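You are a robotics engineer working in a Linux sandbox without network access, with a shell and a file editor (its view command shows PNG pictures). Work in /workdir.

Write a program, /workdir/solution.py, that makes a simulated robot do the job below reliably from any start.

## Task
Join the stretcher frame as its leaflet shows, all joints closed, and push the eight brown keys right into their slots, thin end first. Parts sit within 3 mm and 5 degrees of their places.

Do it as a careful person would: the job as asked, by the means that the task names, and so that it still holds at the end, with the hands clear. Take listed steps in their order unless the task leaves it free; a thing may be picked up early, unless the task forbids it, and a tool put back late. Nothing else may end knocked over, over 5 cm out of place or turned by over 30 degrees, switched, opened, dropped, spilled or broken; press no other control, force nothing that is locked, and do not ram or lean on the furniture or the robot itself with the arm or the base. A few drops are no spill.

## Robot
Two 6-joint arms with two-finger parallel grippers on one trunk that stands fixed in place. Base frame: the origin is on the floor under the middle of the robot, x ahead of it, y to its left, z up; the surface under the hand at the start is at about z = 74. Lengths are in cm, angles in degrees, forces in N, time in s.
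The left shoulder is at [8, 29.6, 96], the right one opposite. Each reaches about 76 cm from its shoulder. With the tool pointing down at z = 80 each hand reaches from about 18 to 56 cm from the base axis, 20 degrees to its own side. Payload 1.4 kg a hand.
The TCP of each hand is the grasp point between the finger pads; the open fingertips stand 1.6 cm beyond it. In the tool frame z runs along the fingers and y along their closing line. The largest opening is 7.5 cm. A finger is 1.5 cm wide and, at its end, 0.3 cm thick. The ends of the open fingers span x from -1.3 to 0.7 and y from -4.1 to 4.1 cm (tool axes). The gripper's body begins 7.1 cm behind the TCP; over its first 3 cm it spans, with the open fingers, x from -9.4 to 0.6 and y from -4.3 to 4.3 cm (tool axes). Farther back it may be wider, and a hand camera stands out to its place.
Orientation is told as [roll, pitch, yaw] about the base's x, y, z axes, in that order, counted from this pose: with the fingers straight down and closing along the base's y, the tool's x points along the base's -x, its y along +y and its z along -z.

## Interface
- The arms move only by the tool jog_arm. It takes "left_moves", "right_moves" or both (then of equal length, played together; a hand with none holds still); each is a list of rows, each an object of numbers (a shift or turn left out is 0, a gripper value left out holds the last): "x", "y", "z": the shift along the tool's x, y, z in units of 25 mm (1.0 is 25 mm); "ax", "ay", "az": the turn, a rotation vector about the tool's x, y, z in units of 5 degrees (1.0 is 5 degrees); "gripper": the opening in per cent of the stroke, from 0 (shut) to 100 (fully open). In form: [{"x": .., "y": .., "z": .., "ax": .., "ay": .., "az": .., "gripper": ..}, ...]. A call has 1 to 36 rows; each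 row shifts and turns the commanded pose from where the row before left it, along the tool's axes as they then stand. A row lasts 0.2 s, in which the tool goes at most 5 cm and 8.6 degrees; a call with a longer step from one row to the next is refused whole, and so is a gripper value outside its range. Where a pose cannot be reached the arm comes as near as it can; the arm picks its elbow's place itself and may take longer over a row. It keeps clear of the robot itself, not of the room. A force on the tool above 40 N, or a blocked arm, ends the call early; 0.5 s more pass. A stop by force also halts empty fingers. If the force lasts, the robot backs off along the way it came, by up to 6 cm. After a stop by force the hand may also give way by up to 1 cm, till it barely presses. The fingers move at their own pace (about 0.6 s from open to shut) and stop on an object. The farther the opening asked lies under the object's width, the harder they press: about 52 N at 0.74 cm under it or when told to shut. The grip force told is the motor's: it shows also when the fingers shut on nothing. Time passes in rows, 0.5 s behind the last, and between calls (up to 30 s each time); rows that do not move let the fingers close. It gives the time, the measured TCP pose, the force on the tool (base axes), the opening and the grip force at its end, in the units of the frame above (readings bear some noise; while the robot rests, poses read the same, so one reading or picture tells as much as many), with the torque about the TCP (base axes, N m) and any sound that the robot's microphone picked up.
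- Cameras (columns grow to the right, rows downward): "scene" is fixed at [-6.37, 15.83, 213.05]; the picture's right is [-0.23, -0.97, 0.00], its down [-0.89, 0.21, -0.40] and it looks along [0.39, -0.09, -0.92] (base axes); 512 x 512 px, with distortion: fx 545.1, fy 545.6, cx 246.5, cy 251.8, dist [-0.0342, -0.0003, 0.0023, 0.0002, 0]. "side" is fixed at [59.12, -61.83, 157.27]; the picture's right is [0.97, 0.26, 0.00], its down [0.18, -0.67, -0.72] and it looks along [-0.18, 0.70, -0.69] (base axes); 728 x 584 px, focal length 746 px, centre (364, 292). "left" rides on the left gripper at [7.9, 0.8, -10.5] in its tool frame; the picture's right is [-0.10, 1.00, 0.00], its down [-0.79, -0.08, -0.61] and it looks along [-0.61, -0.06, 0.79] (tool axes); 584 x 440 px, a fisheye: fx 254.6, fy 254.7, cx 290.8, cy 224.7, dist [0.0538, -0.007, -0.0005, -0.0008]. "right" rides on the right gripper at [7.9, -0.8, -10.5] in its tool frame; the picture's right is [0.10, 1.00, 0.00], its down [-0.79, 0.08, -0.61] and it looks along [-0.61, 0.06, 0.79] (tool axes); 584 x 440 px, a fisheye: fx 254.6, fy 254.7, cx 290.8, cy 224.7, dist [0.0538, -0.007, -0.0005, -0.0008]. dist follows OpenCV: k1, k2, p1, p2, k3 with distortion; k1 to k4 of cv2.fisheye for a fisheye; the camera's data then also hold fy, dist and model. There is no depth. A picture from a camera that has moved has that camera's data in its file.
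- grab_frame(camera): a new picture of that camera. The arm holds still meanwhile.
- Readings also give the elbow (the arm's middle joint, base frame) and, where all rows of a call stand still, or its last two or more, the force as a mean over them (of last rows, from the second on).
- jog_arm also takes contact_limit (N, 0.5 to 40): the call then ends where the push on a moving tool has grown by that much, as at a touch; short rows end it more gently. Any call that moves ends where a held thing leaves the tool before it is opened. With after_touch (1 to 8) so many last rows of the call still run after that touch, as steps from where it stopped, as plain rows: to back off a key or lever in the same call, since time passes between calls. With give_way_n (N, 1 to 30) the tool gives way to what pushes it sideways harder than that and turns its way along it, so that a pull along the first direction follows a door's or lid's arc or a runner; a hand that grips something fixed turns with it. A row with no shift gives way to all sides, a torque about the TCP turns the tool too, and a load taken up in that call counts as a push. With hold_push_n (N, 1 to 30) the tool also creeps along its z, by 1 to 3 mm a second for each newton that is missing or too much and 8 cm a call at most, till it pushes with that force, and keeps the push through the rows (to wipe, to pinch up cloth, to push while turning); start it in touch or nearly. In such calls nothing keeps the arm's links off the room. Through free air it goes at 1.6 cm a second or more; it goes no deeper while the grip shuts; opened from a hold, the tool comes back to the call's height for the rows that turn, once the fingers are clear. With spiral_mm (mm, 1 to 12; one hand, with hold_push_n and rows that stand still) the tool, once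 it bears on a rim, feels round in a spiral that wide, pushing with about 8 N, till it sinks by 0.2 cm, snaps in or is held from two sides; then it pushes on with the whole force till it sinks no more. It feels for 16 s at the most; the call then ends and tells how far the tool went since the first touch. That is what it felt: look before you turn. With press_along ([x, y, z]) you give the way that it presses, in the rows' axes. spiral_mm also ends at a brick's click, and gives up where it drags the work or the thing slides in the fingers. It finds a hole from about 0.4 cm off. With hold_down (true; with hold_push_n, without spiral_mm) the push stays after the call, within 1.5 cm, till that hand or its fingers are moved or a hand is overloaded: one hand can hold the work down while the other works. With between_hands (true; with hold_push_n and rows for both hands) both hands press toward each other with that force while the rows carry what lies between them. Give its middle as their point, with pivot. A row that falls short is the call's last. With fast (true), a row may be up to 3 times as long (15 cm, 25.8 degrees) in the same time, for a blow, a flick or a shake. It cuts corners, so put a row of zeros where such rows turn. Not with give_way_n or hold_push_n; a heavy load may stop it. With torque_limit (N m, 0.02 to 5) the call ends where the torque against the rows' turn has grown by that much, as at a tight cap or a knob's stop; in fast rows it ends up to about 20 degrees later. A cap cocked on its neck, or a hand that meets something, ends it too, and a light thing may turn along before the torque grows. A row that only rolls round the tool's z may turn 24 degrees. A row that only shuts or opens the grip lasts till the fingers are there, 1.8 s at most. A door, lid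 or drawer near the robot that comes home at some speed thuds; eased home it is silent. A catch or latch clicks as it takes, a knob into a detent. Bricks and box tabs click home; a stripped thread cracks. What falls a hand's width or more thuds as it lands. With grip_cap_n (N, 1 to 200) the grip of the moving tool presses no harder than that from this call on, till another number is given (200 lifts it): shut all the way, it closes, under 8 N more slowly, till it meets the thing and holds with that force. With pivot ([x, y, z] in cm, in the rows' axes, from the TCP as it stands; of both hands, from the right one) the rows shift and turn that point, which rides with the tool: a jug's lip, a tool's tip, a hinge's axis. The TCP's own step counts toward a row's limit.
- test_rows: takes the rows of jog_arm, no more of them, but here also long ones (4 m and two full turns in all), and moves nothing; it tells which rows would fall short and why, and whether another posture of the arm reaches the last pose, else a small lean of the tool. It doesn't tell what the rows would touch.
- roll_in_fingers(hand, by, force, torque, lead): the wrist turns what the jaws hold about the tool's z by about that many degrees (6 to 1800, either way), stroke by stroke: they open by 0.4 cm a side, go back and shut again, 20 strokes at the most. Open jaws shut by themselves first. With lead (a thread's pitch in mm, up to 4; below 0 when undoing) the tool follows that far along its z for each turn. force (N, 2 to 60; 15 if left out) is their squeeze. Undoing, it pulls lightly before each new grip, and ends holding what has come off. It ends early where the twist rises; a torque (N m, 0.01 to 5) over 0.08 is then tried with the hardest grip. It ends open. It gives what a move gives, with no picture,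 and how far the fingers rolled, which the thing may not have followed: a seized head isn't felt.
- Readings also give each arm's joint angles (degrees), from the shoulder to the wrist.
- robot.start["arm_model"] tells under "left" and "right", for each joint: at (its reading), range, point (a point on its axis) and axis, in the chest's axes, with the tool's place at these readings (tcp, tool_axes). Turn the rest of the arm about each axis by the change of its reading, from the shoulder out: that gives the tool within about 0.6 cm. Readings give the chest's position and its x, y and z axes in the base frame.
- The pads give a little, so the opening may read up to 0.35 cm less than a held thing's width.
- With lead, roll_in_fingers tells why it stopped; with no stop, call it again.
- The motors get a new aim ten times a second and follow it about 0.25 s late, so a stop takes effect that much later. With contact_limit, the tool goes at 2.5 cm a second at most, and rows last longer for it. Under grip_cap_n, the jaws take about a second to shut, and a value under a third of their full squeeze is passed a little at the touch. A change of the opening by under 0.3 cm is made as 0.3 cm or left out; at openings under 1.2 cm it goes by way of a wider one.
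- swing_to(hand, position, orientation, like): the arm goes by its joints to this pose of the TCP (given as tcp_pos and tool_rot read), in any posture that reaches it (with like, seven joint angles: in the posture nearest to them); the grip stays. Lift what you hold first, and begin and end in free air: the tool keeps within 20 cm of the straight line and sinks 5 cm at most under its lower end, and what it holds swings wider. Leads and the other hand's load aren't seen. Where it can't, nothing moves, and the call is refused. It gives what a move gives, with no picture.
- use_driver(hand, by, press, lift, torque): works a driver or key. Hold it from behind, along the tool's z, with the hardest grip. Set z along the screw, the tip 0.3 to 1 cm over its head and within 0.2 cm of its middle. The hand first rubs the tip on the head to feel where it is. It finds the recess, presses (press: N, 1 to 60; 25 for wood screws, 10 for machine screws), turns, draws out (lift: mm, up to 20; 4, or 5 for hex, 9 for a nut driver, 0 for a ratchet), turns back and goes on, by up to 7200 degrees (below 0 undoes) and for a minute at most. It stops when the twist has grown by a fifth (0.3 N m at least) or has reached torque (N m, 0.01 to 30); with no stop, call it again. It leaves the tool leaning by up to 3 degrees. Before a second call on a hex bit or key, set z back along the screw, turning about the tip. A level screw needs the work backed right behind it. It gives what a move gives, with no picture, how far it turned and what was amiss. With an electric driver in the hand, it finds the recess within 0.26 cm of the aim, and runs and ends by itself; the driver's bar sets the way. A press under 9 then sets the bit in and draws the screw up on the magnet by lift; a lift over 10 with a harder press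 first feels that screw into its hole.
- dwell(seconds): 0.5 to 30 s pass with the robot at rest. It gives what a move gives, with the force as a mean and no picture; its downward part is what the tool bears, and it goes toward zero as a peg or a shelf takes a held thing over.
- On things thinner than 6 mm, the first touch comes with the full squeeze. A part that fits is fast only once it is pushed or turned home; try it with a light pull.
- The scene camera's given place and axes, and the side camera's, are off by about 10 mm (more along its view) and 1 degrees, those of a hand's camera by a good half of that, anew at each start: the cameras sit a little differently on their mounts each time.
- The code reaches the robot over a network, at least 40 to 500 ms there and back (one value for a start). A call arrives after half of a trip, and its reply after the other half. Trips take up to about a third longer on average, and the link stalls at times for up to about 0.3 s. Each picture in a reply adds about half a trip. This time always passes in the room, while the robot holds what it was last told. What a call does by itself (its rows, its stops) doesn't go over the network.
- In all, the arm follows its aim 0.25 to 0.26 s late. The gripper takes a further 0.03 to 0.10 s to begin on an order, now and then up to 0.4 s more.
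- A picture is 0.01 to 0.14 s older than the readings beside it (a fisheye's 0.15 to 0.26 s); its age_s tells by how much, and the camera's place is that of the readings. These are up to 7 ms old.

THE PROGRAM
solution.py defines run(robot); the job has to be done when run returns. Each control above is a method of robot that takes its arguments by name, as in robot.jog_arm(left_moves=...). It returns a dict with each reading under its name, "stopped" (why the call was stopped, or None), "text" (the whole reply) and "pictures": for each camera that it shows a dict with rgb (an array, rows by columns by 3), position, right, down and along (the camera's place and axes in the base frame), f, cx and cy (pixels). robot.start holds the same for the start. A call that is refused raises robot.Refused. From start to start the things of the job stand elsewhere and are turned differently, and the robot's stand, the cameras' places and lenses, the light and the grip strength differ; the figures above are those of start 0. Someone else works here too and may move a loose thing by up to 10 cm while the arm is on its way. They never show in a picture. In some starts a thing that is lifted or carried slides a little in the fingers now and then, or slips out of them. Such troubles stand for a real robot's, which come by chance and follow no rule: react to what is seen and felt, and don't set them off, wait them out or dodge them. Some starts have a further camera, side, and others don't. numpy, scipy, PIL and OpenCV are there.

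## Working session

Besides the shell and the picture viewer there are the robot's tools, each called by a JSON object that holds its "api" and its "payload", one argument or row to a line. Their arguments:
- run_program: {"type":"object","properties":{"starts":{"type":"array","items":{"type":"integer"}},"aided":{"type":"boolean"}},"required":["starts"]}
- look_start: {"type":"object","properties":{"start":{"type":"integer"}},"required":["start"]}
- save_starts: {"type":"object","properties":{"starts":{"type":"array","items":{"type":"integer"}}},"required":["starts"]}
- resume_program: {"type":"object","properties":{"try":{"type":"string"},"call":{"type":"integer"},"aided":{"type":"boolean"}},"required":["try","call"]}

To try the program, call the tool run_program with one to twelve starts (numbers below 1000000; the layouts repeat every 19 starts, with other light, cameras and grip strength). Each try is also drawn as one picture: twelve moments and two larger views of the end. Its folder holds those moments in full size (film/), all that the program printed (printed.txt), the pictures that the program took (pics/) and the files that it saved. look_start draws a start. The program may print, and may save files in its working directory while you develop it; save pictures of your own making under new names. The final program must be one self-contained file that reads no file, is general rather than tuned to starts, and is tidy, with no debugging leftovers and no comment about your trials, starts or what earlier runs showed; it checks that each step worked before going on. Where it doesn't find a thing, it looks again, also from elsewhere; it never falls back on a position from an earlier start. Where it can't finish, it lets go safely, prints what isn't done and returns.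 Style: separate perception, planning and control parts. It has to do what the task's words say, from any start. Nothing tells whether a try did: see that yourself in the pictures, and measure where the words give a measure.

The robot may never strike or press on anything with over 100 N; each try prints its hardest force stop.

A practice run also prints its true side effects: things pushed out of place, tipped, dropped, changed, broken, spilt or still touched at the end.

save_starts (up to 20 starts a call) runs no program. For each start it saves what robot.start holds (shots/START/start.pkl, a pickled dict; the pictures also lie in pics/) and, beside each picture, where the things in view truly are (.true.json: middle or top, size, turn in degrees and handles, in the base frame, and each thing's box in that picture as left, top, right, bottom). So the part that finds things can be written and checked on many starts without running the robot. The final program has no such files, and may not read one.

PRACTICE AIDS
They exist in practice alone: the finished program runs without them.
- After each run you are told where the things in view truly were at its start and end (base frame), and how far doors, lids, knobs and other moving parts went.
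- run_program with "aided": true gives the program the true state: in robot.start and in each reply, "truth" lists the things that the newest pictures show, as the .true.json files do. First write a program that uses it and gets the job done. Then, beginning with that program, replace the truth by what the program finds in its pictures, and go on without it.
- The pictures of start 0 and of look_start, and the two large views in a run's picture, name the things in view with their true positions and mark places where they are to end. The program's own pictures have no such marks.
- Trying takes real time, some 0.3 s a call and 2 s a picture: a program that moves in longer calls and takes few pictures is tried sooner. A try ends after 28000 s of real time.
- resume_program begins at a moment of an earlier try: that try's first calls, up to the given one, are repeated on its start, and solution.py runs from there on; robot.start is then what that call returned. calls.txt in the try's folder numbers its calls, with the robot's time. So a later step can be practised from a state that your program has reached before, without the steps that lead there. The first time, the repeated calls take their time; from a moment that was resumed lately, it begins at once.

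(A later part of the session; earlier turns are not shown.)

{"api": "run_program", "payload": {
  "starts": [113,712345,345678,5012,5036,5055,5094,117,118,120,121,122]
}}

```text
start 113: the program ran to its end; ended at 1595 s after 1004 calls; force stops 0; side effects: none; picture: runs/059_start113/film.png
truly, at the start (base frame, cm): stamped stretcher bar middle [63.5, -4.3, 75.7], turned -92.0 degrees; long stretcher bar middle [35.0, -2.9, 75.7], turned 90.0 degrees; short stretcher bar middle [49.5, 15.1, 75.7], turned -83.0 degrees; short stretcher bar middle [56.2, 28.8, 75.7], turned 161.0 degrees; cross brace middle [52.3, -0.8, 75.7], turned -39.0 degrees; canvas key middle [41.3, -29.8, 75.9], turned 178.0 degrees; canvas key middle [41.0, -37.8, 75.9], turned 178.0 degrees; canvas key middle [46.5, -30.0, 75.9], turned 178.0 degrees; canvas key middle [46.2, -38.0, 75.9], turned 178.0 degrees; canvas key middle [51.7, -30.1, 75.9], turned 178.0 degrees; canvas key middle [51.4, -38.1, 75.9], turned 178.0 degrees; canvas key middle [56.9, -30.3, 75.9], turned 178.0 degrees; canvas key middle [56.6, -38.3, 75.9], turned 178.0 degrees; dipper cup middle [39.0, 41.5, 75.7], turned 90.0 degrees; head rail middle [39.0, 53.5, 74.6], turned -90.0 degrees; dipper cup middle [47.0, 41.5, 75.7], turned 90.0 degrees
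truly, at the end (base frame, cm): stamped stretcher bar middle [58.5, 0.7, 75.7], turned -89.0 degrees; long stretcher bar middle [41.6, 0.5, 75.7], turned 91.0 degrees; short stretcher bar middle [49.8, 19.0, 75.7], turned -89.0 degrees; short stretcher bar middle [50.3, -17.8, 75.7], turned 91.0 degrees; cross brace middle [50.1, 0.6, 75.7], turned -89.0 degrees; canvas key middle [43.1, 13.8, 75.7], turned 90.0 degrees; canvas key middle [46.6, 17.3, 75.7], turned 0.0 degrees; canvas key middle [43.4, -12.7, 75.7], turned 91.0 degrees; canvas key middle [47.1, -16.1, 75.7], turned -180.0 degrees; canvas key middle [56.6, 13.9, 75.7], turned -89.0 degrees; canvas key middle [53.5, -16.0, 75.7], turned -178.0 degrees; canvas key middle [56.9, -12.5, 75.7], turned -89.0 degrees; canvas key middle [53.0, 17.4, 75.7], turned 0.0 degrees; head rail middle [39.0, 53.5, 74.6], turned -90.0 degrees; dipper cup middle [39.0, 41.5, 75.7], turned 90.0 degrees; star knob middle [46.5, 50.0, 74.7], turned 90.0 degrees

start 712345: the program ran to its end; ended at 1550 s after 943 calls; force stops 0; side effects: none; picture: runs/059_start712345/film.png
truly, at the start (base frame, cm): stamped stretcher bar middle [70.5, -4.1, 75.7], turned -92.0 degrees; long stretcher bar middle [43.0, -5.2, 75.7], turned -93.0 degrees; short stretcher bar middle [56.1, 21.3, 75.7], turned -161.0 degrees; short stretcher bar middle [54.5, -11.9, 75.7], turned -24.0 degrees; cross brace middle [71.7, 24.3, 75.7], turned -109.0 degrees; canvas key middle [43.4, -30.9, 75.9], turned 178.0 degrees; canvas key middle [43.2, -38.9, 75.9], turned 178.0 degrees; canvas key middle [48.6, -31.0, 75.9], turned 178.0 degrees; canvas key middle [48.4, -39.0, 75.9], turned 178.0 degrees; canvas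 key middle [53.8, -31.2, 75.9], turned 178.0 degrees; canvas key middle [53.6, -39.2, 75.9], turned 178.0 degrees; canvas key middle [59.0, -31.4, 75.9], turned 178.0 degrees; canvas key middle [58.8, -39.4, 75.9], turned 178.0 degrees; key rest middle [51.1, -35.5, 74.8], turned -92.0 degrees; green small tube middle [54.4, -55.4, 75.4], turned -90.0 degrees
truly, at the end (base frame, cm): stamped stretcher bar middle [59.0, -2.2, 75.7], turned -91.0 degrees; long stretcher bar middle [42.2, -1.8, 75.7], turned 89.0 degrees; short stretcher bar middle [51.0, 16.4, 75.7], turned -91.0 degrees; short stretcher bar middle [50.2, -20.4, 75.7], turned 89.0 degrees; cross brace middle [50.6, -2.0, 75.7], turned -91.0 degrees; canvas key middle [43.6, -15.0, 75.7], turned 89.0 degrees; canvas key middle [47.1, -18.7, 75.7], turned 178.0 degrees; canvas key middle [57.0, -15.4, 75.7], turned -91.0 degrees; canvas key middle [47.8, 14.7, 75.7], turned 0.0 degrees; canvas key middle [57.6, 11.0, 75.7], turned -91.0 degrees; canvas key middle [53.5, -18.8, 75.7], turned 179.0 degrees; canvas key middle [44.2, 11.3, 75.7], turned 89.0 degrees; canvas key middle [54.2, 14.6, 75.7], turned -1.0 degrees; head rail middle [39.0, 53.5, 74.6], turned -90.0 degrees; dipper cup middle [39.0, 41.5, 75.7], turned 90.0 degrees; star knob middle [46.5, 50.0, 74.7], turned 90.0 degrees

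start 345678: the program ran to its end; ended at 1590 s after 1030 calls; force stops 0; side effects: none; picture: runs/059_start345678/film.png
truly, at the start (base frame, cm): stamped stretcher bar middle [64.0, 10.1, 75.7], turned -79.0 degrees; long stretcher bar middle [34.3, -6.1, 75.7], turned 92.0 degrees; short stretcher bar middle [37.1, 39.2, 75.7], turned 165.0 degrees; short stretcher bar middle [49.3, 15.5, 75.7], turned 134.0 degrees; cross brace middle [58.4, 41.9, 75.7], turned 19.0 degrees; canvas key middle [43.7, -15.1, 75.9], turned -180.0 degrees; canvas key middle [43.7, -23.1, 75.9], turned -180.0 degrees; canvas key middle [48.9, -15.1, 75.9], turned -180.0 degrees; canvas key middle [48.9, -23.1, 75.9], turned -180.0 degrees; canvas key middle [54.1, -15.1, 75.9], turned -180.0 degrees; canvas key middle [54.1, -23.1, 75.9], turned -180.0 degrees; canvas key middle [59.3, -15.1, 75.9], turned -180.0 degrees; canvas key middle [59.3, -23.1, 75.9], turned -180.0 degrees; paint box middle [53.8, -47.0, 75.3], turned -90.0 degrees; yellow small tube middle [54.4, -53.5, 75.4], turned 90.0 degrees; green small tube middle [54.4, -40.4, 75.4], turned -90.0 degrees
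truly, at the end (base frame, cm): stamped stretcher bar middle [58.1, 28.4, 75.7], turned -90.0 degrees; long stretcher bar middle [41.2, 28.5, 75.7], turned 90.0 degrees; short stretcher bar middle [49.7, 46.9, 75.7], turned -90.0 degrees; short stretcher bar middle [49.7, 10.1, 75.7], turned 90.0 degrees; cross brace middle [49.7, 28.5, 75.7], turned 90.0 degrees; canvas key middle [43.0, 15.3, 75.7], turned 90.0 degrees; canvas key middle [46.4, 11.8, 75.7], turned 180.0 degrees; canvas key middle [56.4, 15.3, 75.7], turned -91.0 degrees; canvas key middle [46.5, 45.2, 75.7], turned 1.0 degrees; canvas key middle [56.4, 41.6, 75.7], turned -90.0 degrees; canvas key middle [52.8, 11.9, 75.7], turned -180.0 degrees; canvas key middle [42.9, 41.7, 75.7], turned 89.0 degrees; canvas key middle [52.9, 45.2, 75.7], turned -1.0 degrees; dipper cup middle [39.0, 56.5, 75.7], turned 90.0 degrees; head rail middle [39.0, 68.5, 74.6], turned -90.0 degrees; dipper cup middle [47.0, 56.5, 75.7], turned 90.0 degrees

start 5012: the program ran to its end; ended at 2262 s after 1146 calls; force stops 0; side effects: none; picture: runs/059_start5012/film.png
truly, at the start (base frame, cm): stamped stretcher bar middle [64.7, 14.9, 75.7], turned -91.0 degrees; long stretcher bar middle [59.1, 28.1, 75.7], turned 92.0 degrees; short stretcher bar middle [38.5, 28.9, 75.7], turned -16.0 degrees; short stretcher bar middle [48.5, 27.8, 75.7], turned 166.0 degrees; cross brace middle [72.9, 24.7, 75.7], turned -177.0 degrees; canvas key middle [38.5, -9.6, 75.9], turned -177.0 degrees; canvas key middle [38.9, -17.6, 75.9], turned -177.0 degrees; canvas key middle [43.7, -9.3, 75.9], turned -177.0 degrees; canvas key middle [44.1, -17.3, 75.9], turned -177.0 degrees; canvas key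 middle [48.9, -9.0, 75.9], turned -177.0 degrees; canvas key middle [49.3, -17.0, 75.9], turned -177.0 degrees; canvas key middle [54.1, -8.8, 75.9], turned -177.0 degrees; canvas key middle [54.5, -16.8, 75.9], turned -177.0 degrees; paint box middle [53.8, -42.0, 75.3], turned -90.0 degrees; yellow small tube middle [54.4, -48.6, 75.4], turned 90.0 degrees; green small tube middle [54.4, -35.4, 75.4], turned -90.0 degrees
truly, at the end (base frame, cm): stamped stretcher bar middle [56.6, 30.2, 75.7], turned -89.0 degrees; long stretcher bar middle [39.8, 29.8, 75.7], turned 91.0 degrees; short stretcher bar middle [47.7, 48.4, 75.7], turned -89.0 degrees; short stretcher bar middle [48.7, 11.6, 75.7], turned 91.0 degrees; cross brace middle [48.2, 30.0, 75.7], turned -89.0 degrees; canvas key middle [41.2, 43.0, 75.7], turned 89.0 degrees; canvas key middle [50.9, 46.8, 75.7], turned 1.0 degrees; canvas key middle [41.9, 16.7, 75.7], turned 92.0 degrees; canvas key middle [44.6, 46.6, 75.7], turned 3.0 degrees; canvas key middle [55.1, 17.0, 75.7], turned -89.0 degrees; canvas key middle [45.4, 13.2, 75.7], turned -180.0 degrees; canvas key middle [54.6, 43.4, 75.7], turned -88.0 degrees; canvas key middle [51.8, 13.4, 75.7], turned -178.0 degrees; dipper cup middle [39.0, 61.5, 75.7], turned 90.0 degrees; dipper cup middle [47.0, 61.5, 75.7], turned 90.0 degrees; head rail middle [39.0, 73.5, 74.6], turned -90.0 degrees

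start 5036: the program ran to its end; ended at 1765 s after 1105 calls; force stops 0; side effects: none; picture: runs/059_start5036/film.png
truly, at the start (base frame, cm): stamped stretcher bar middle [67.3, 9.3, 75.7], turned 89.0 degrees; long stretcher bar middle [45.0, 16.0, 75.7], turned 68.0 degrees; short stretcher bar middle [73.8, 50.9, 75.7], turned -7.0 degrees; short stretcher bar middle [49.1, 55.6, 75.7], turned 87.0 degrees; cross brace middle [50.2, 43.2, 75.7], turned 89.0 degrees; canvas key middle [39.6, -10.9, 75.9], turned 180.0 degrees; canvas key middle [39.6, -18.9, 75.9], turned 180.0 degrees; canvas key middle [44.8, -10.9, 75.9], turned 180.0 degrees; canvas key middle [44.8, -18.9, 75.9], turned 180.0 degrees; canvas key middle [50.0, -10.9, 75.9], turned 180.0 degrees; canvas key middle [50.0, -18.9, 75.9], turned 180.0 degrees; canvas key middle [55.2, -10.9, 75.9], turned 180.0 degrees; canvas key middle [55.2, -18.9, 75.9], turned 180.0 degrees; paint box middle [53.8, -42.0, 75.3], turned -90.0 degrees; yellow small tube middle [54.4, -48.5, 75.4], turned 90.0 degrees; green small tube middle [54.4, -35.4, 75.4], turned -90.0 degrees
truly, at the end (base frame, cm): stamped stretcher bar middle [56.1, 26.8, 75.7], turned -87.0 degrees; long stretcher bar middle [39.3, 26.0, 75.7], turned 93.0 degrees; short stretcher bar middle [46.8, 44.7, 75.7], turned -87.0 degrees; short stretcher bar middle [48.6, 8.0, 75.7], turned 93.0 degrees; cross brace middle [47.7, 26.3, 75.7], turned 93.0 degrees; canvas key middle [40.3, 39.2, 75.7], turned 93.0 degrees; canvas key middle [43.7, 42.8, 75.7], turned 4.0 degrees; canvas key middle [41.7, 12.9, 75.7], turned 93.0 degrees; canvas key middle [45.3, 9.5, 75.7], turned -178.0 degrees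; canvas key middle [53.7, 39.9, 75.7], turned -87.0 degrees; canvas key middle [51.7, 9.8, 75.7], turned -177.0 degrees; canvas key middle [55.1, 13.5, 75.7], turned -87.0 degrees; canvas key middle [50.0, 43.2, 75.7], turned 3.0 degrees; dipper cup middle [39.0, 61.5, 75.7], turned 90.0 degrees; head rail middle [39.0, 73.5, 74.6], turned -90.0 degrees; dipper cup middle [47.0, 61.5, 75.7], turned 90.0 degrees

start 5055: the program ran to its end; ended at 1997 s after 1037 calls; force stops 0; side effects: none; picture: runs/059_start5055/film.png
truly, at the start (base frame, cm): stamped stretcher bar middle [67.3, 9.3, 75.7], turned 89.0 degrees; long stretcher bar middle [45.0, 16.0, 75.7], turned 68.0 degrees; short stretcher bar middle [73.8, 50.9, 75.7], turned -7.0 degrees; short stretcher bar middle [49.1, 55.6, 75.7], turned 87.0 degrees; cross brace middle [50.2, 43.2, 75.7], turned 89.0 degrees; canvas key middle [39.6, -10.9, 75.9], turned 180.0 degrees; canvas key middle [39.6, -18.9, 75.9], turned 180.0 degrees; canvas key middle [44.8, -10.9, 75.9], turned 180.0 degrees; canvas key middle [44.8, -18.9, 75.9], turned 180.0 degrees; canvas key middle [50.0, -10.9, 75.9], turned 180.0 degrees; canvas key middle [50.0, -18.9, 75.9], turned 180.0 degrees; canvas key middle [55.2, -10.9, 75.9], turned 180.0 degrees; canvas key middle [55.2, -18.9, 75.9], turned 180.0 degrees; paint box middle [53.8, -42.0, 75.3], turned -90.0 degrees; yellow small tube middle [54.4, -48.5, 75.4], turned 90.0 degrees; green small tube middle [54.4, -35.4, 75.4], turned -90.0 degrees
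truly, at the end (base frame, cm): stamped stretcher bar middle [55.9, 25.6, 75.7], turned -88.0 degrees; long stretcher bar middle [39.0, 25.0, 75.7], turned 92.0 degrees; short stretcher bar middle [46.7, 43.7, 75.7], turned -88.0 degrees; short stretcher bar middle [48.3, 6.9, 75.7], turned 92.0 degrees; cross brace middle [47.5, 25.3, 75.7], turned 92.0 degrees; canvas key middle [40.2, 38.2, 75.7], turned 92.0 degrees; canvas key middle [43.6, 41.8, 75.7], turned 3.0 degrees; canvas key middle [41.3, 11.9, 75.7], turned 92.0 degrees; canvas key middle [45.0, 8.5, 75.7], turned -178.0 degrees; canvas key middle [53.6, 38.8, 75.7], turned -87.0 degrees; canvas key middle [51.4, 8.8, 75.7], turned -177.0 degrees; canvas key middle [54.8, 12.4, 75.7], turned -88.0 degrees; canvas key middle [50.0, 42.1, 75.7], turned 2.0 degrees; dipper cup middle [39.0, 61.5, 75.7], turned 90.0 degrees; dipper cup middle [47.0, 61.5, 75.7], turned 90.0 degrees; head rail middle [39.0, 73.5, 74.6], turned -90.0 degrees

start 5094: the program ran to its end; ended at 1641 s after 956 calls; force stops 0; side effects: none; picture: runs/059_start5094/film.png
truly, at the start (base frame, cm): stamped stretcher bar middle [61.9, 2.1, 75.7], turned -91.0 degrees; long stretcher bar middle [34.0, 1.1, 75.7], turned 90.0 degrees; short stretcher bar middle [48.1, -5.4, 75.7], turned 64.0 degrees; short stretcher bar middle [43.1, 34.0, 75.7], turned 103.0 degrees; cross brace middle [64.7, 32.3, 75.7], turned 132.0 degrees; canvas key middle [39.5, -25.9, 75.9], turned -178.0 degrees; canvas key middle [39.7, -33.9, 75.9], turned -178.0 degrees; canvas key middle [44.7, -25.7, 75.9], turned -178.0 degrees; canvas key middle [44.9, -33.7, 75.9], turned -178.0 degrees; canvas key middle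 [49.9, -25.6, 75.9], turned -178.0 degrees; canvas key middle [50.1, -33.5, 75.9], turned -178.0 degrees; canvas key middle [55.1, -25.4, 75.9], turned -178.0 degrees; canvas key middle [55.3, -33.4, 75.9], turned -178.0 degrees; green small tube middle [49.4, -50.4, 75.4], turned -90.0 degrees; paint box middle [48.8, -57.0, 75.3], turned -90.0 degrees; yellow small tube middle [49.4, -63.6, 75.4], turned 90.0 degrees
truly, at the end (base frame, cm): stamped stretcher bar middle [51.0, 4.7, 75.7], turned -86.0 degrees; long stretcher bar middle [34.2, 3.7, 75.7], turned 94.0 degrees; short stretcher bar middle [43.9, -14.2, 75.7], turned 94.0 degrees; short stretcher bar middle [41.4, 22.6, 75.7], turned -86.0 degrees; cross brace middle [42.6, 4.2, 75.7], turned 94.0 degrees; canvas key middle [36.9, -9.4, 75.7], turned 95.0 degrees; canvas key middle [40.5, -12.7, 75.7], turned -177.0 degrees; canvas key middle [50.2, -8.6, 75.7], turned -86.0 degrees; canvas key middle [46.9, -12.2, 75.7], turned -176.0 degrees; canvas key middle [48.5, 17.8, 75.7], turned -85.0 degrees; canvas key middle [38.3, 20.6, 75.7], turned 4.0 degrees; canvas key middle [35.1, 16.9, 75.7], turned 92.0 degrees; canvas key middle [44.7, 21.1, 75.7], turned 3.0 degrees; dipper cup middle [34.0, 46.5, 75.7], turned 90.0 degrees; head rail middle [34.0, 58.5, 74.6], turned -90.0 degrees; star knob middle [41.5, 55.0, 74.7], turned 90.0 degrees

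start 117: the program ran to its end; ended at 1626 s after 978 calls; force stops 0; side effects: none; picture: runs/059_start117/film.png
truly, at the start (base frame, cm): stamped stretcher bar middle [54.6, 14.2, 75.7], turned -89.0 degrees; long stretcher bar middle [25.6, 5.6, 75.7], turned 88.0 degrees; short stretcher bar middle [39.2, 13.3, 75.7], turned 83.0 degrees; short stretcher bar middle [34.6, 39.1, 75.7], turned -111.0 degrees; cross brace middle [55.2, 39.6, 75.7], turned -93.0 degrees; canvas key middle [36.1, -10.6, 75.9], turned 177.0 degrees; canvas key middle [35.7, -18.6, 75.9], turned 177.0 degrees; canvas key middle [41.3, -10.9, 75.9], turned 177.0 degrees; canvas key middle [40.9, -18.9, 75.9], turned 177.0 degrees; canvas key middle [46.5, -11.2, 75.9], turned 177.0 degrees; canvas key middle [46.1, -19.2, 75.9], turned 177.0 degrees; canvas key middle [51.7, -11.5, 75.9], turned 177.0 degrees; canvas key middle [51.3, -19.5, 75.9], turned 177.0 degrees; paint box middle [43.8, -47.0, 75.3], turned -90.0 degrees; green small tube middle [44.4, -40.4, 75.4], turned -90.0 degrees; yellow small tube middle [44.4, -53.6, 75.4], turned 90.0 degrees
truly, at the end (base frame, cm): stamped stretcher bar middle [45.1, 16.6, 75.7], turned -86.0 degrees; long stretcher bar middle [28.3, 15.5, 75.7], turned 94.0 degrees; short stretcher bar middle [37.9, -2.3, 75.7], turned 94.0 degrees; short stretcher bar middle [35.5, 34.4, 75.7], turned -86.0 degrees; cross brace middle [36.7, 16.0, 75.7], turned -86.0 degrees; canvas key middle [30.9, 2.4, 75.7], turned 95.0 degrees; canvas key middle [34.6, -0.9, 75.7], turned -177.0 degrees; canvas key middle [42.5, 29.6, 75.7], turned -87.0 degrees; canvas key middle [41.0, -0.4, 75.7], turned -176.0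 degrees; canvas key middle [44.3, 3.3, 75.7], turned -86.0 degrees; canvas key middle [32.4, 32.5, 75.7], turned 5.0 degrees; canvas key middle [29.1, 28.7, 75.7], turned 94.0 degrees; canvas key middle [38.8, 32.9, 75.7], turned 4.0 degrees; dipper cup middle [29.0, 56.5, 75.7], turned 90.0 degrees; dipper cup middle [37.0, 56.5, 75.7], turned 90.0 degrees; star knob middle [36.5, 65.0, 74.7], turned 90.0 degrees

start 118: the program ran to its end; ended at 1855 s after 982 calls; force stops 0; side effects: none; picture: runs/059_start118/film.png
truly, at the start (base frame, cm): stamped stretcher bar middle [62.2, 9.4, 75.7], turned -90.0 degrees; long stretcher bar middle [30.7, 12.2, 75.7], turned 89.0 degrees; short stretcher bar middle [38.9, 43.3, 75.7], turned -110.0 degrees; short stretcher bar middle [59.8, 43.6, 75.7], turned 18.0 degrees; cross brace middle [45.5, 16.7, 75.7], turned -25.0 degrees; canvas key middle [38.3, -7.8, 75.9], turned -175.0 degrees; canvas key middle [39.0, -15.8, 75.9], turned -175.0 degrees; canvas key middle [43.5, -7.4, 75.9], turned -175.0 degrees; canvas key middle [44.1, -15.4, 75.9], turned -175.0 degrees; canvas key middle [48.7, -7.0, 75.9], turned -175.0 degrees; canvas key middle [49.3, -15.0, 75.9], turned -175.0 degrees; canvas key middle [53.9, -6.6, 75.9], turned -175.0 degrees; canvas key middle [54.5, -14.5, 75.9], turned -175.0 degrees; paint box middle [48.8, -42.0, 75.3], turned -90.0 degrees; yellow small tube middle [49.4, -48.6, 75.4], turned 90.0 degrees; green small tube middle [49.4, -35.4, 75.4], turned -90.0 degrees
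truly, at the end (base frame, cm): stamped stretcher bar middle [51.2, 24.1, 75.7], turned -89.0 degrees; long stretcher bar middle [34.3, 24.0, 75.7], turned 91.0 degrees; short stretcher bar middle [42.6, 42.4, 75.7], turned -89.0 degrees; short stretcher bar middle [43.0, 5.6, 75.7], turned 91.0 degrees; cross brace middle [42.8, 24.0, 75.7], turned -89.0 degrees; canvas key middle [36.2, 10.8, 75.7], turned 91.0 degrees; canvas key middle [39.4, 40.6, 75.7], turned 1.0 degrees; canvas key middle [35.9, 37.2, 75.7], turned 91.0 degrees; canvas key middle [39.8, 7.3, 75.7], turned 179.0 degrees; canvas key middle [49.7, 10.8, 75.7], turned -89.0 degrees; canvas key middle [46.2, 7.4, 75.7], turned -178.0 degrees; canvas key middle [49.3, 37.2, 75.7], turned -89.0 degrees; canvas key middle [45.8, 40.7, 75.7], turned 1.0 degrees; dipper cup middle [34.0, 61.5, 75.7], turned 90.0 degrees; dipper cup middle [42.0, 61.5, 75.7], turned 90.0 degrees; head rail middle [34.0, 73.5, 74.6], turned -90.0 degrees

start 120: the program ran to its end; ended at 1816 s after 1034 calls; force stops 0; side effects: none; picture: runs/059_start120/film.png
truly, at the start (base frame, cm): stamped stretcher bar middle [66.9, 24.5, 75.7], turned 98.0 degrees; long stretcher bar middle [33.9, 18.3, 75.7], turned 89.0 degrees; short stretcher bar middle [53.2, 30.2, 75.7], turned -28.0 degrees; short stretcher bar middle [37.5, 44.5, 75.7], turned 76.0 degrees; cross brace middle [45.4, 10.9, 75.7], turned -52.0 degrees; canvas key middle [35.9, -13.0, 75.9], turned -159.0 degrees; canvas key middle [38.7, -20.5, 75.9], turned -159.0 degrees; canvas key middle [40.8, -11.2, 75.9], turned -159.0 degrees; canvas key middle [43.6, -18.7, 75.9], turned -159.0 degrees; canvas key middle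 [45.6, -9.4, 75.9], turned -159.0 degrees; canvas key middle [48.4, -16.8, 75.9], turned -159.0 degrees; canvas key middle [50.5, -7.5, 75.9], turned -159.0 degrees; canvas key middle [53.3, -15.0, 75.9], turned -159.0 degrees; green small tube middle [49.4, -40.4, 75.4], turned -90.0 degrees; paint box middle [48.8, -47.0, 75.3], turned -90.0 degrees; yellow small tube middle [49.4, -53.6, 75.4], turned 90.0 degrees
truly, at the end (base frame, cm): stamped stretcher bar middle [50.7, 24.1, 75.7], turned -93.0 degrees; long stretcher bar middle [33.9, 25.1, 75.7], turned 87.0 degrees; short stretcher bar middle [41.3, 6.2, 75.7], turned 87.0 degrees; short stretcher bar middle [43.4, 43.0, 75.7], turned -93.0 degrees; cross brace middle [42.3, 24.6, 75.7], turned -93.0 degrees; canvas key middle [36.3, 38.2, 75.7], turned 87.0 degrees; canvas key middle [46.5, 41.1, 75.7], turned -3.0 degrees; canvas key middle [34.9, 11.8, 75.7], turned 87.0 degrees; canvas key middle [40.1, 41.5, 75.7], turned -3.0 degrees; canvas key middle [48.3, 11.0, 75.7], turned -93.0 degrees; canvas key middle [38.1, 8.1, 75.7], turned 176.0 degrees; canvas key middle [49.8, 37.4, 75.7], turned -93.0 degrees; canvas key middle [44.5, 7.7, 75.7], turned 177.0 degrees; dipper cup middle [34.0, 56.5, 75.7], turned 90.0 degrees; head rail middle [34.0, 68.5, 74.6], turned -90.0 degrees; dipper cup middle [42.0, 56.5, 75.7], turned 90.0 degrees

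start 121: the program ran to its end; ended at 1707 s after 990 calls; force stops 0; side effects: none; picture: runs/059_start121/film.png
truly, at the start (base frame, cm): stamped stretcher bar middle [64.6, -0.4, 75.7], turned 100.0 degrees; long stretcher bar middle [31.4, 14.6, 75.7], turned 93.0 degrees; short stretcher bar middle [39.6, 47.5, 75.7], turned 125.0 degrees; short stretcher bar middle [52.6, 12.4, 75.7], turned -25.0 degrees; cross brace middle [59.8, 40.8, 75.7], turned -109.0 degrees; canvas key middle [38.2, -10.6, 75.9], turned 180.0 degrees; canvas key middle [38.2, -18.6, 75.9], turned 180.0 degrees; canvas key middle [43.4, -10.6, 75.9], turned 180.0 degrees; canvas key middle [43.4, -18.6, 75.9], turned 180.0 degrees; canvas key middle [48.6, -10.7, 75.9], turned 180.0 degrees; canvas key middle [48.6, -18.7, 75.9], turned 180.0 degrees; canvas key middle [53.8, -10.7, 75.9], turned 180.0 degrees; canvas key middle [53.8, -18.7, 75.9], turned 180.0 degrees; key rest middle [46.0, -15.1, 74.8], turned -90.0 degrees; green small tube middle [49.4, -35.4, 75.4], turned -90.0 degrees; black small tube middle [54.6, -35.4, 75.4], turned -90.0 degrees
truly, at the end (base frame, cm): stamped stretcher bar middle [50.9, 28.4, 75.7], turned -88.0 degrees; long stretcher bar middle [34.0, 27.8, 75.7], turned 92.0 degrees; short stretcher bar middle [41.7, 46.5, 75.7], turned -88.0 degrees; short stretcher bar middle [43.3, 9.7, 75.7], turned 92.0 degrees; cross brace middle [42.5, 28.1, 75.7], turned -88.0 degrees; canvas key middle [36.3, 14.7, 75.7], turned 92.0 degrees; canvas key middle [40.0, 11.3, 75.7], turned -179.0 degrees; canvas key middle [49.7, 15.2, 75.7], turned -88.0 degrees; canvas key middle [38.6, 44.6, 75.7], turned 4.0 degrees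; canvas key middle [48.6, 41.5, 75.7], turned -88.0 degrees; canvas key middle [46.4, 11.6, 75.7], turned -177.0 degrees; canvas key middle [35.1, 41.0, 75.7], turned 92.0 degrees; canvas key middle [44.9, 44.9, 75.7], turned 2.0 degrees; dipper cup middle [34.0, 61.5, 75.7], turned 90.0 degrees; dipper cup middle [42.0, 61.5, 75.7], turned 90.0 degrees; head rail middle [34.0, 73.5, 74.6], turned -90.0 degrees

start 122: the program ran to its end; ended at 1841 s after 920 calls; force stops 0; side effects: none; picture: runs/059_start122/film.png
truly, at the start (base frame, cm): stamped stretcher bar middle [67.5, -0.3, 75.7], turned -73.0 degrees; long stretcher bar middle [35.0, 3.0, 75.7], turned 91.0 degrees; short stretcher bar middle [48.1, 29.3, 75.7], turned 157.0 degrees; short stretcher bar middle [49.3, 8.8, 75.7], turned 31.0 degrees; cross brace middle [65.0, 30.5, 75.7], turned 22.0 degrees; canvas key middle [43.7, -25.1, 75.9], turned 180.0 degrees; canvas key middle [43.7, -33.1, 75.9], turned -180.0 degrees; canvas key middle [48.9, -25.1, 75.9], turned 180.0 degrees; canvas key middle [48.9, -33.1, 75.9], turned -180.0 degrees; canvas key middle [54.1, -25.1, 75.9], turned 180.0 degrees; canvas key middle [54.1, -33.1, 75.9], turned -180.0 degrees; canvas key middle [59.3, -25.1, 75.9], turned 180.0 degrees; canvas key middle [59.3, -33.1, 75.9], turned -180.0 degrees; dipper cup middle [39.0, 46.5, 75.7], turned 90.0 degrees; dipper cup middle [47.0, 46.5, 75.7], turned 90.0 degrees; head rail middle [39.0, 58.5, 74.6], turned -90.0 degrees
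truly, at the end (base frame, cm): stamped stretcher bar middle [55.9, 1.3, 75.7], turned -86.0 degrees; long stretcher bar middle [39.0, 0.4, 75.7], turned 94.0 degrees; short stretcher bar middle [46.4, 19.2, 75.7], turned -87.0 degrees; short stretcher bar middle [48.6, -17.5, 75.7], turned 93.0 degrees; cross brace middle [47.5, 0.8, 75.7], turned 93.0 degrees; canvas key middle [41.5, -12.7, 75.7], turned 93.0 degrees; canvas key middle [45.4, -16.0, 75.7], turned -177.0 degrees; canvas key middle [55.0, -11.9, 75.7], turned -87.0 degrees; canvas key middle [51.7, -15.6, 75.7], turned -176.0 degrees; canvas key middle [53.4, 14.4, 75.7], turned -87.0 degrees; canvas key middle [43.3, 17.2, 75.7], turned 4.0 degrees; canvas key middle [39.9, 13.6, 75.7], turned 93.0 degrees; canvas key middle [49.6, 17.7, 75.7], turned 3.0 degrees; dipper cup middle [39.0, 46.5, 75.7], turned 90.0 degrees; head rail middle [39.0, 58.5, 74.6], turned -90.0 degrees; star knob middle [46.5, 55.0, 74.7], turned 90.0 degrees
```

```bash
cd /workdir; cat dev/s.sh; dev/s.sh 059 2>&1 | cut -c1-250
```

```text
#!/bin/bash
# s.sh run : one line per run, with distinct setbacks
for d in /workdir/runs/$1*; do echo "== $(basename $d) $(grep -E '^(END|CRASH)' $d/log.txt | cut -c1-210)"; grep '^SETBACK' $d/log.txt | sed "s/, 'g'//g; s/'//g" | awk '{n=$2;$1="";$2="";k=substr($0,1,60) substr($0,index($0,"["));if(!(k in c)){o[++m]=k};c[k]++;if(c[k]<5)a[k]=a[k]" "n} END{for(i=1;i<=m;i++)print "   " c[o[i]]"x @"a[o[i]]":" o[i]}' | cut -c1-200; done
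== 059_start113 END 1003 s3[0.02 0.07 0.03] s5[0.01 0.   0.  ] b4[ 0.02 -0.   -0.1 ] L1[0.02 0.16 0.11] keys 2.46 2.64 2.48 2.42 2.38 2.41 2.36 2.41 1731s cpu 117
== 059_start117 END 977 s4[ 0.01  0.06 -0.04] s5[0.03 0.05 0.08] b3[0.03 0.04 0.04] L1[0.03 0.13 0.  ] keys 2.43 2.46 2.44 2.42 2.39 2.40 2.37 2.42 1723s cpu 128
   1x @ 452:  a key does not go in [<genexpr>, key_up, bring, <lambda>, [<genexpr>, key_up, bring, <lambda>, enter]
== 059_start118 END 981 s3[ 0.02  0.05 -0.09] s5[ 0.02  0.02 -0.04] b4[ 0.03  0.03 -0.06] L2[ 0.06  0.13 -0.02] keys 2.49 2.47 2.44 2.39 2.35 2.46 2.34 2.44 1927s cpu 124
   1x @ 296:  stopped in row 11 (right hand): the held thing left the to[<genexpr>, key_up, bring, carry, move, play, send]
== 059_start120 END 1033 s4[0.01 0.07 0.05] s5[-0.02  0.09  0.05] b3[0.02 0.1  0.03] L2[-0.01  0.2   0.02] keys 2.37 2.48 2.33 2.49 2.36 2.39 2.38 2.38 1938s cpu 130
   1x @ 400:  stopped in row 15 (left hand): the held thing left the too[<genexpr>, key_up, bring, carry, move, play, send]
== 059_start121 END 989 s3[0.04 0.08 0.01] s4[ 0.    0.05 -0.28] b5[ 0.02  0.02 -0.25] L2[0.05 0.16 0.07] keys 2.50 2.50 2.36 2.41 2.40 2.41 2.31 2.39 1793s cpu 121
== 059_start122 END 919 s4[-0.02  0.03  0.  ] s5[0.   0.09 0.02] b3[-0.06  0.03  0.08] L2[0.02 0.16 0.12] keys 2.42 2.42 2.47 2.42 2.34 2.39 2.30 2.41 1833s cpu 112
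== 059_start345678 END 1029 s4[0.02 0.06 0.1 ] s5[0.   0.05 0.12] b3[-0.05  0.03  0.11] L2[-0.01  0.16  0.04] keys 2.40 2.47 2.33 2.47 2.38 2.42 2.36 2.42 1751s cpu 112
== 059_start5012 END 1145 s4[-0.01  0.06 -0.11] s5[ 0.1   0.06 -0.03] b3[ 0.03  0.1  -0.03] L2[ 0.03  0.12 -0.06] keys 2.48 2.33 2.29 2.38 2.35 2.41 2.34 2.39 2158s cpu 132
== 059_start5036 END 1104 s3[-0.    0.05 -0.17] s5[ 0.02  0.01 -0.1 ] b4[ 0.01  0.04 -0.04] L2[ 0.04  0.13 -0.02] keys 2.39 2.39 2.42 2.47 2.38 2.40 2.38 2.43 1860s cpu 136
   1x @ 422:  the key has shifted in the fingers [<genexpr>, key_up, bri[<genexpr>, key_up, bring, <lambda>, enter, seek]
== 059_start5055 END 1036 s4[-0.03  0.04 -0.04] s5[0.04 0.07 0.07] b3[ 0.01  0.04 -0.11] L2[0.04 0.18 0.05] keys 2.37 2.39 2.35 2.44 2.37 2.39 2.39 2.43 1926s cpu 123
== 059_start5094 END 955 s3[-0.    0.09  0.07] s5[-0.    0.01  0.14] b4[-0.    0.09  0.12] L2[0.01 0.11 0.16] keys 2.42 2.44 2.41 2.40 2.37 2.41 2.39 2.42 1762s cpu 126
   1x @ 150:  the part has moved [<genexpr>, join, stage, bring, take, h[<genexpr>, join, stage, bring, take, hover]
   1x @ 437:  the key has shifted in the fingers [<genexpr>, key_up, bri[<genexpr>, key_up, bring, <lambda>, enter, seek]
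== 059_start712345 END 942 s3[-0.03  0.05  0.16] s4[0.   0.04 0.03] b5[-0.03  0.05 -0.03] L2[-0.01  0.16  0.04] keys 2.45 2.37 2.40 2.39 2.38 2.42 2.43 2.47 1724s cpu 118
   1x @ 237:  the part has slid in the fingers [<genexpr>, join, stage, [<genexpr>, join, stage, bring, lift, look_at_load]
```

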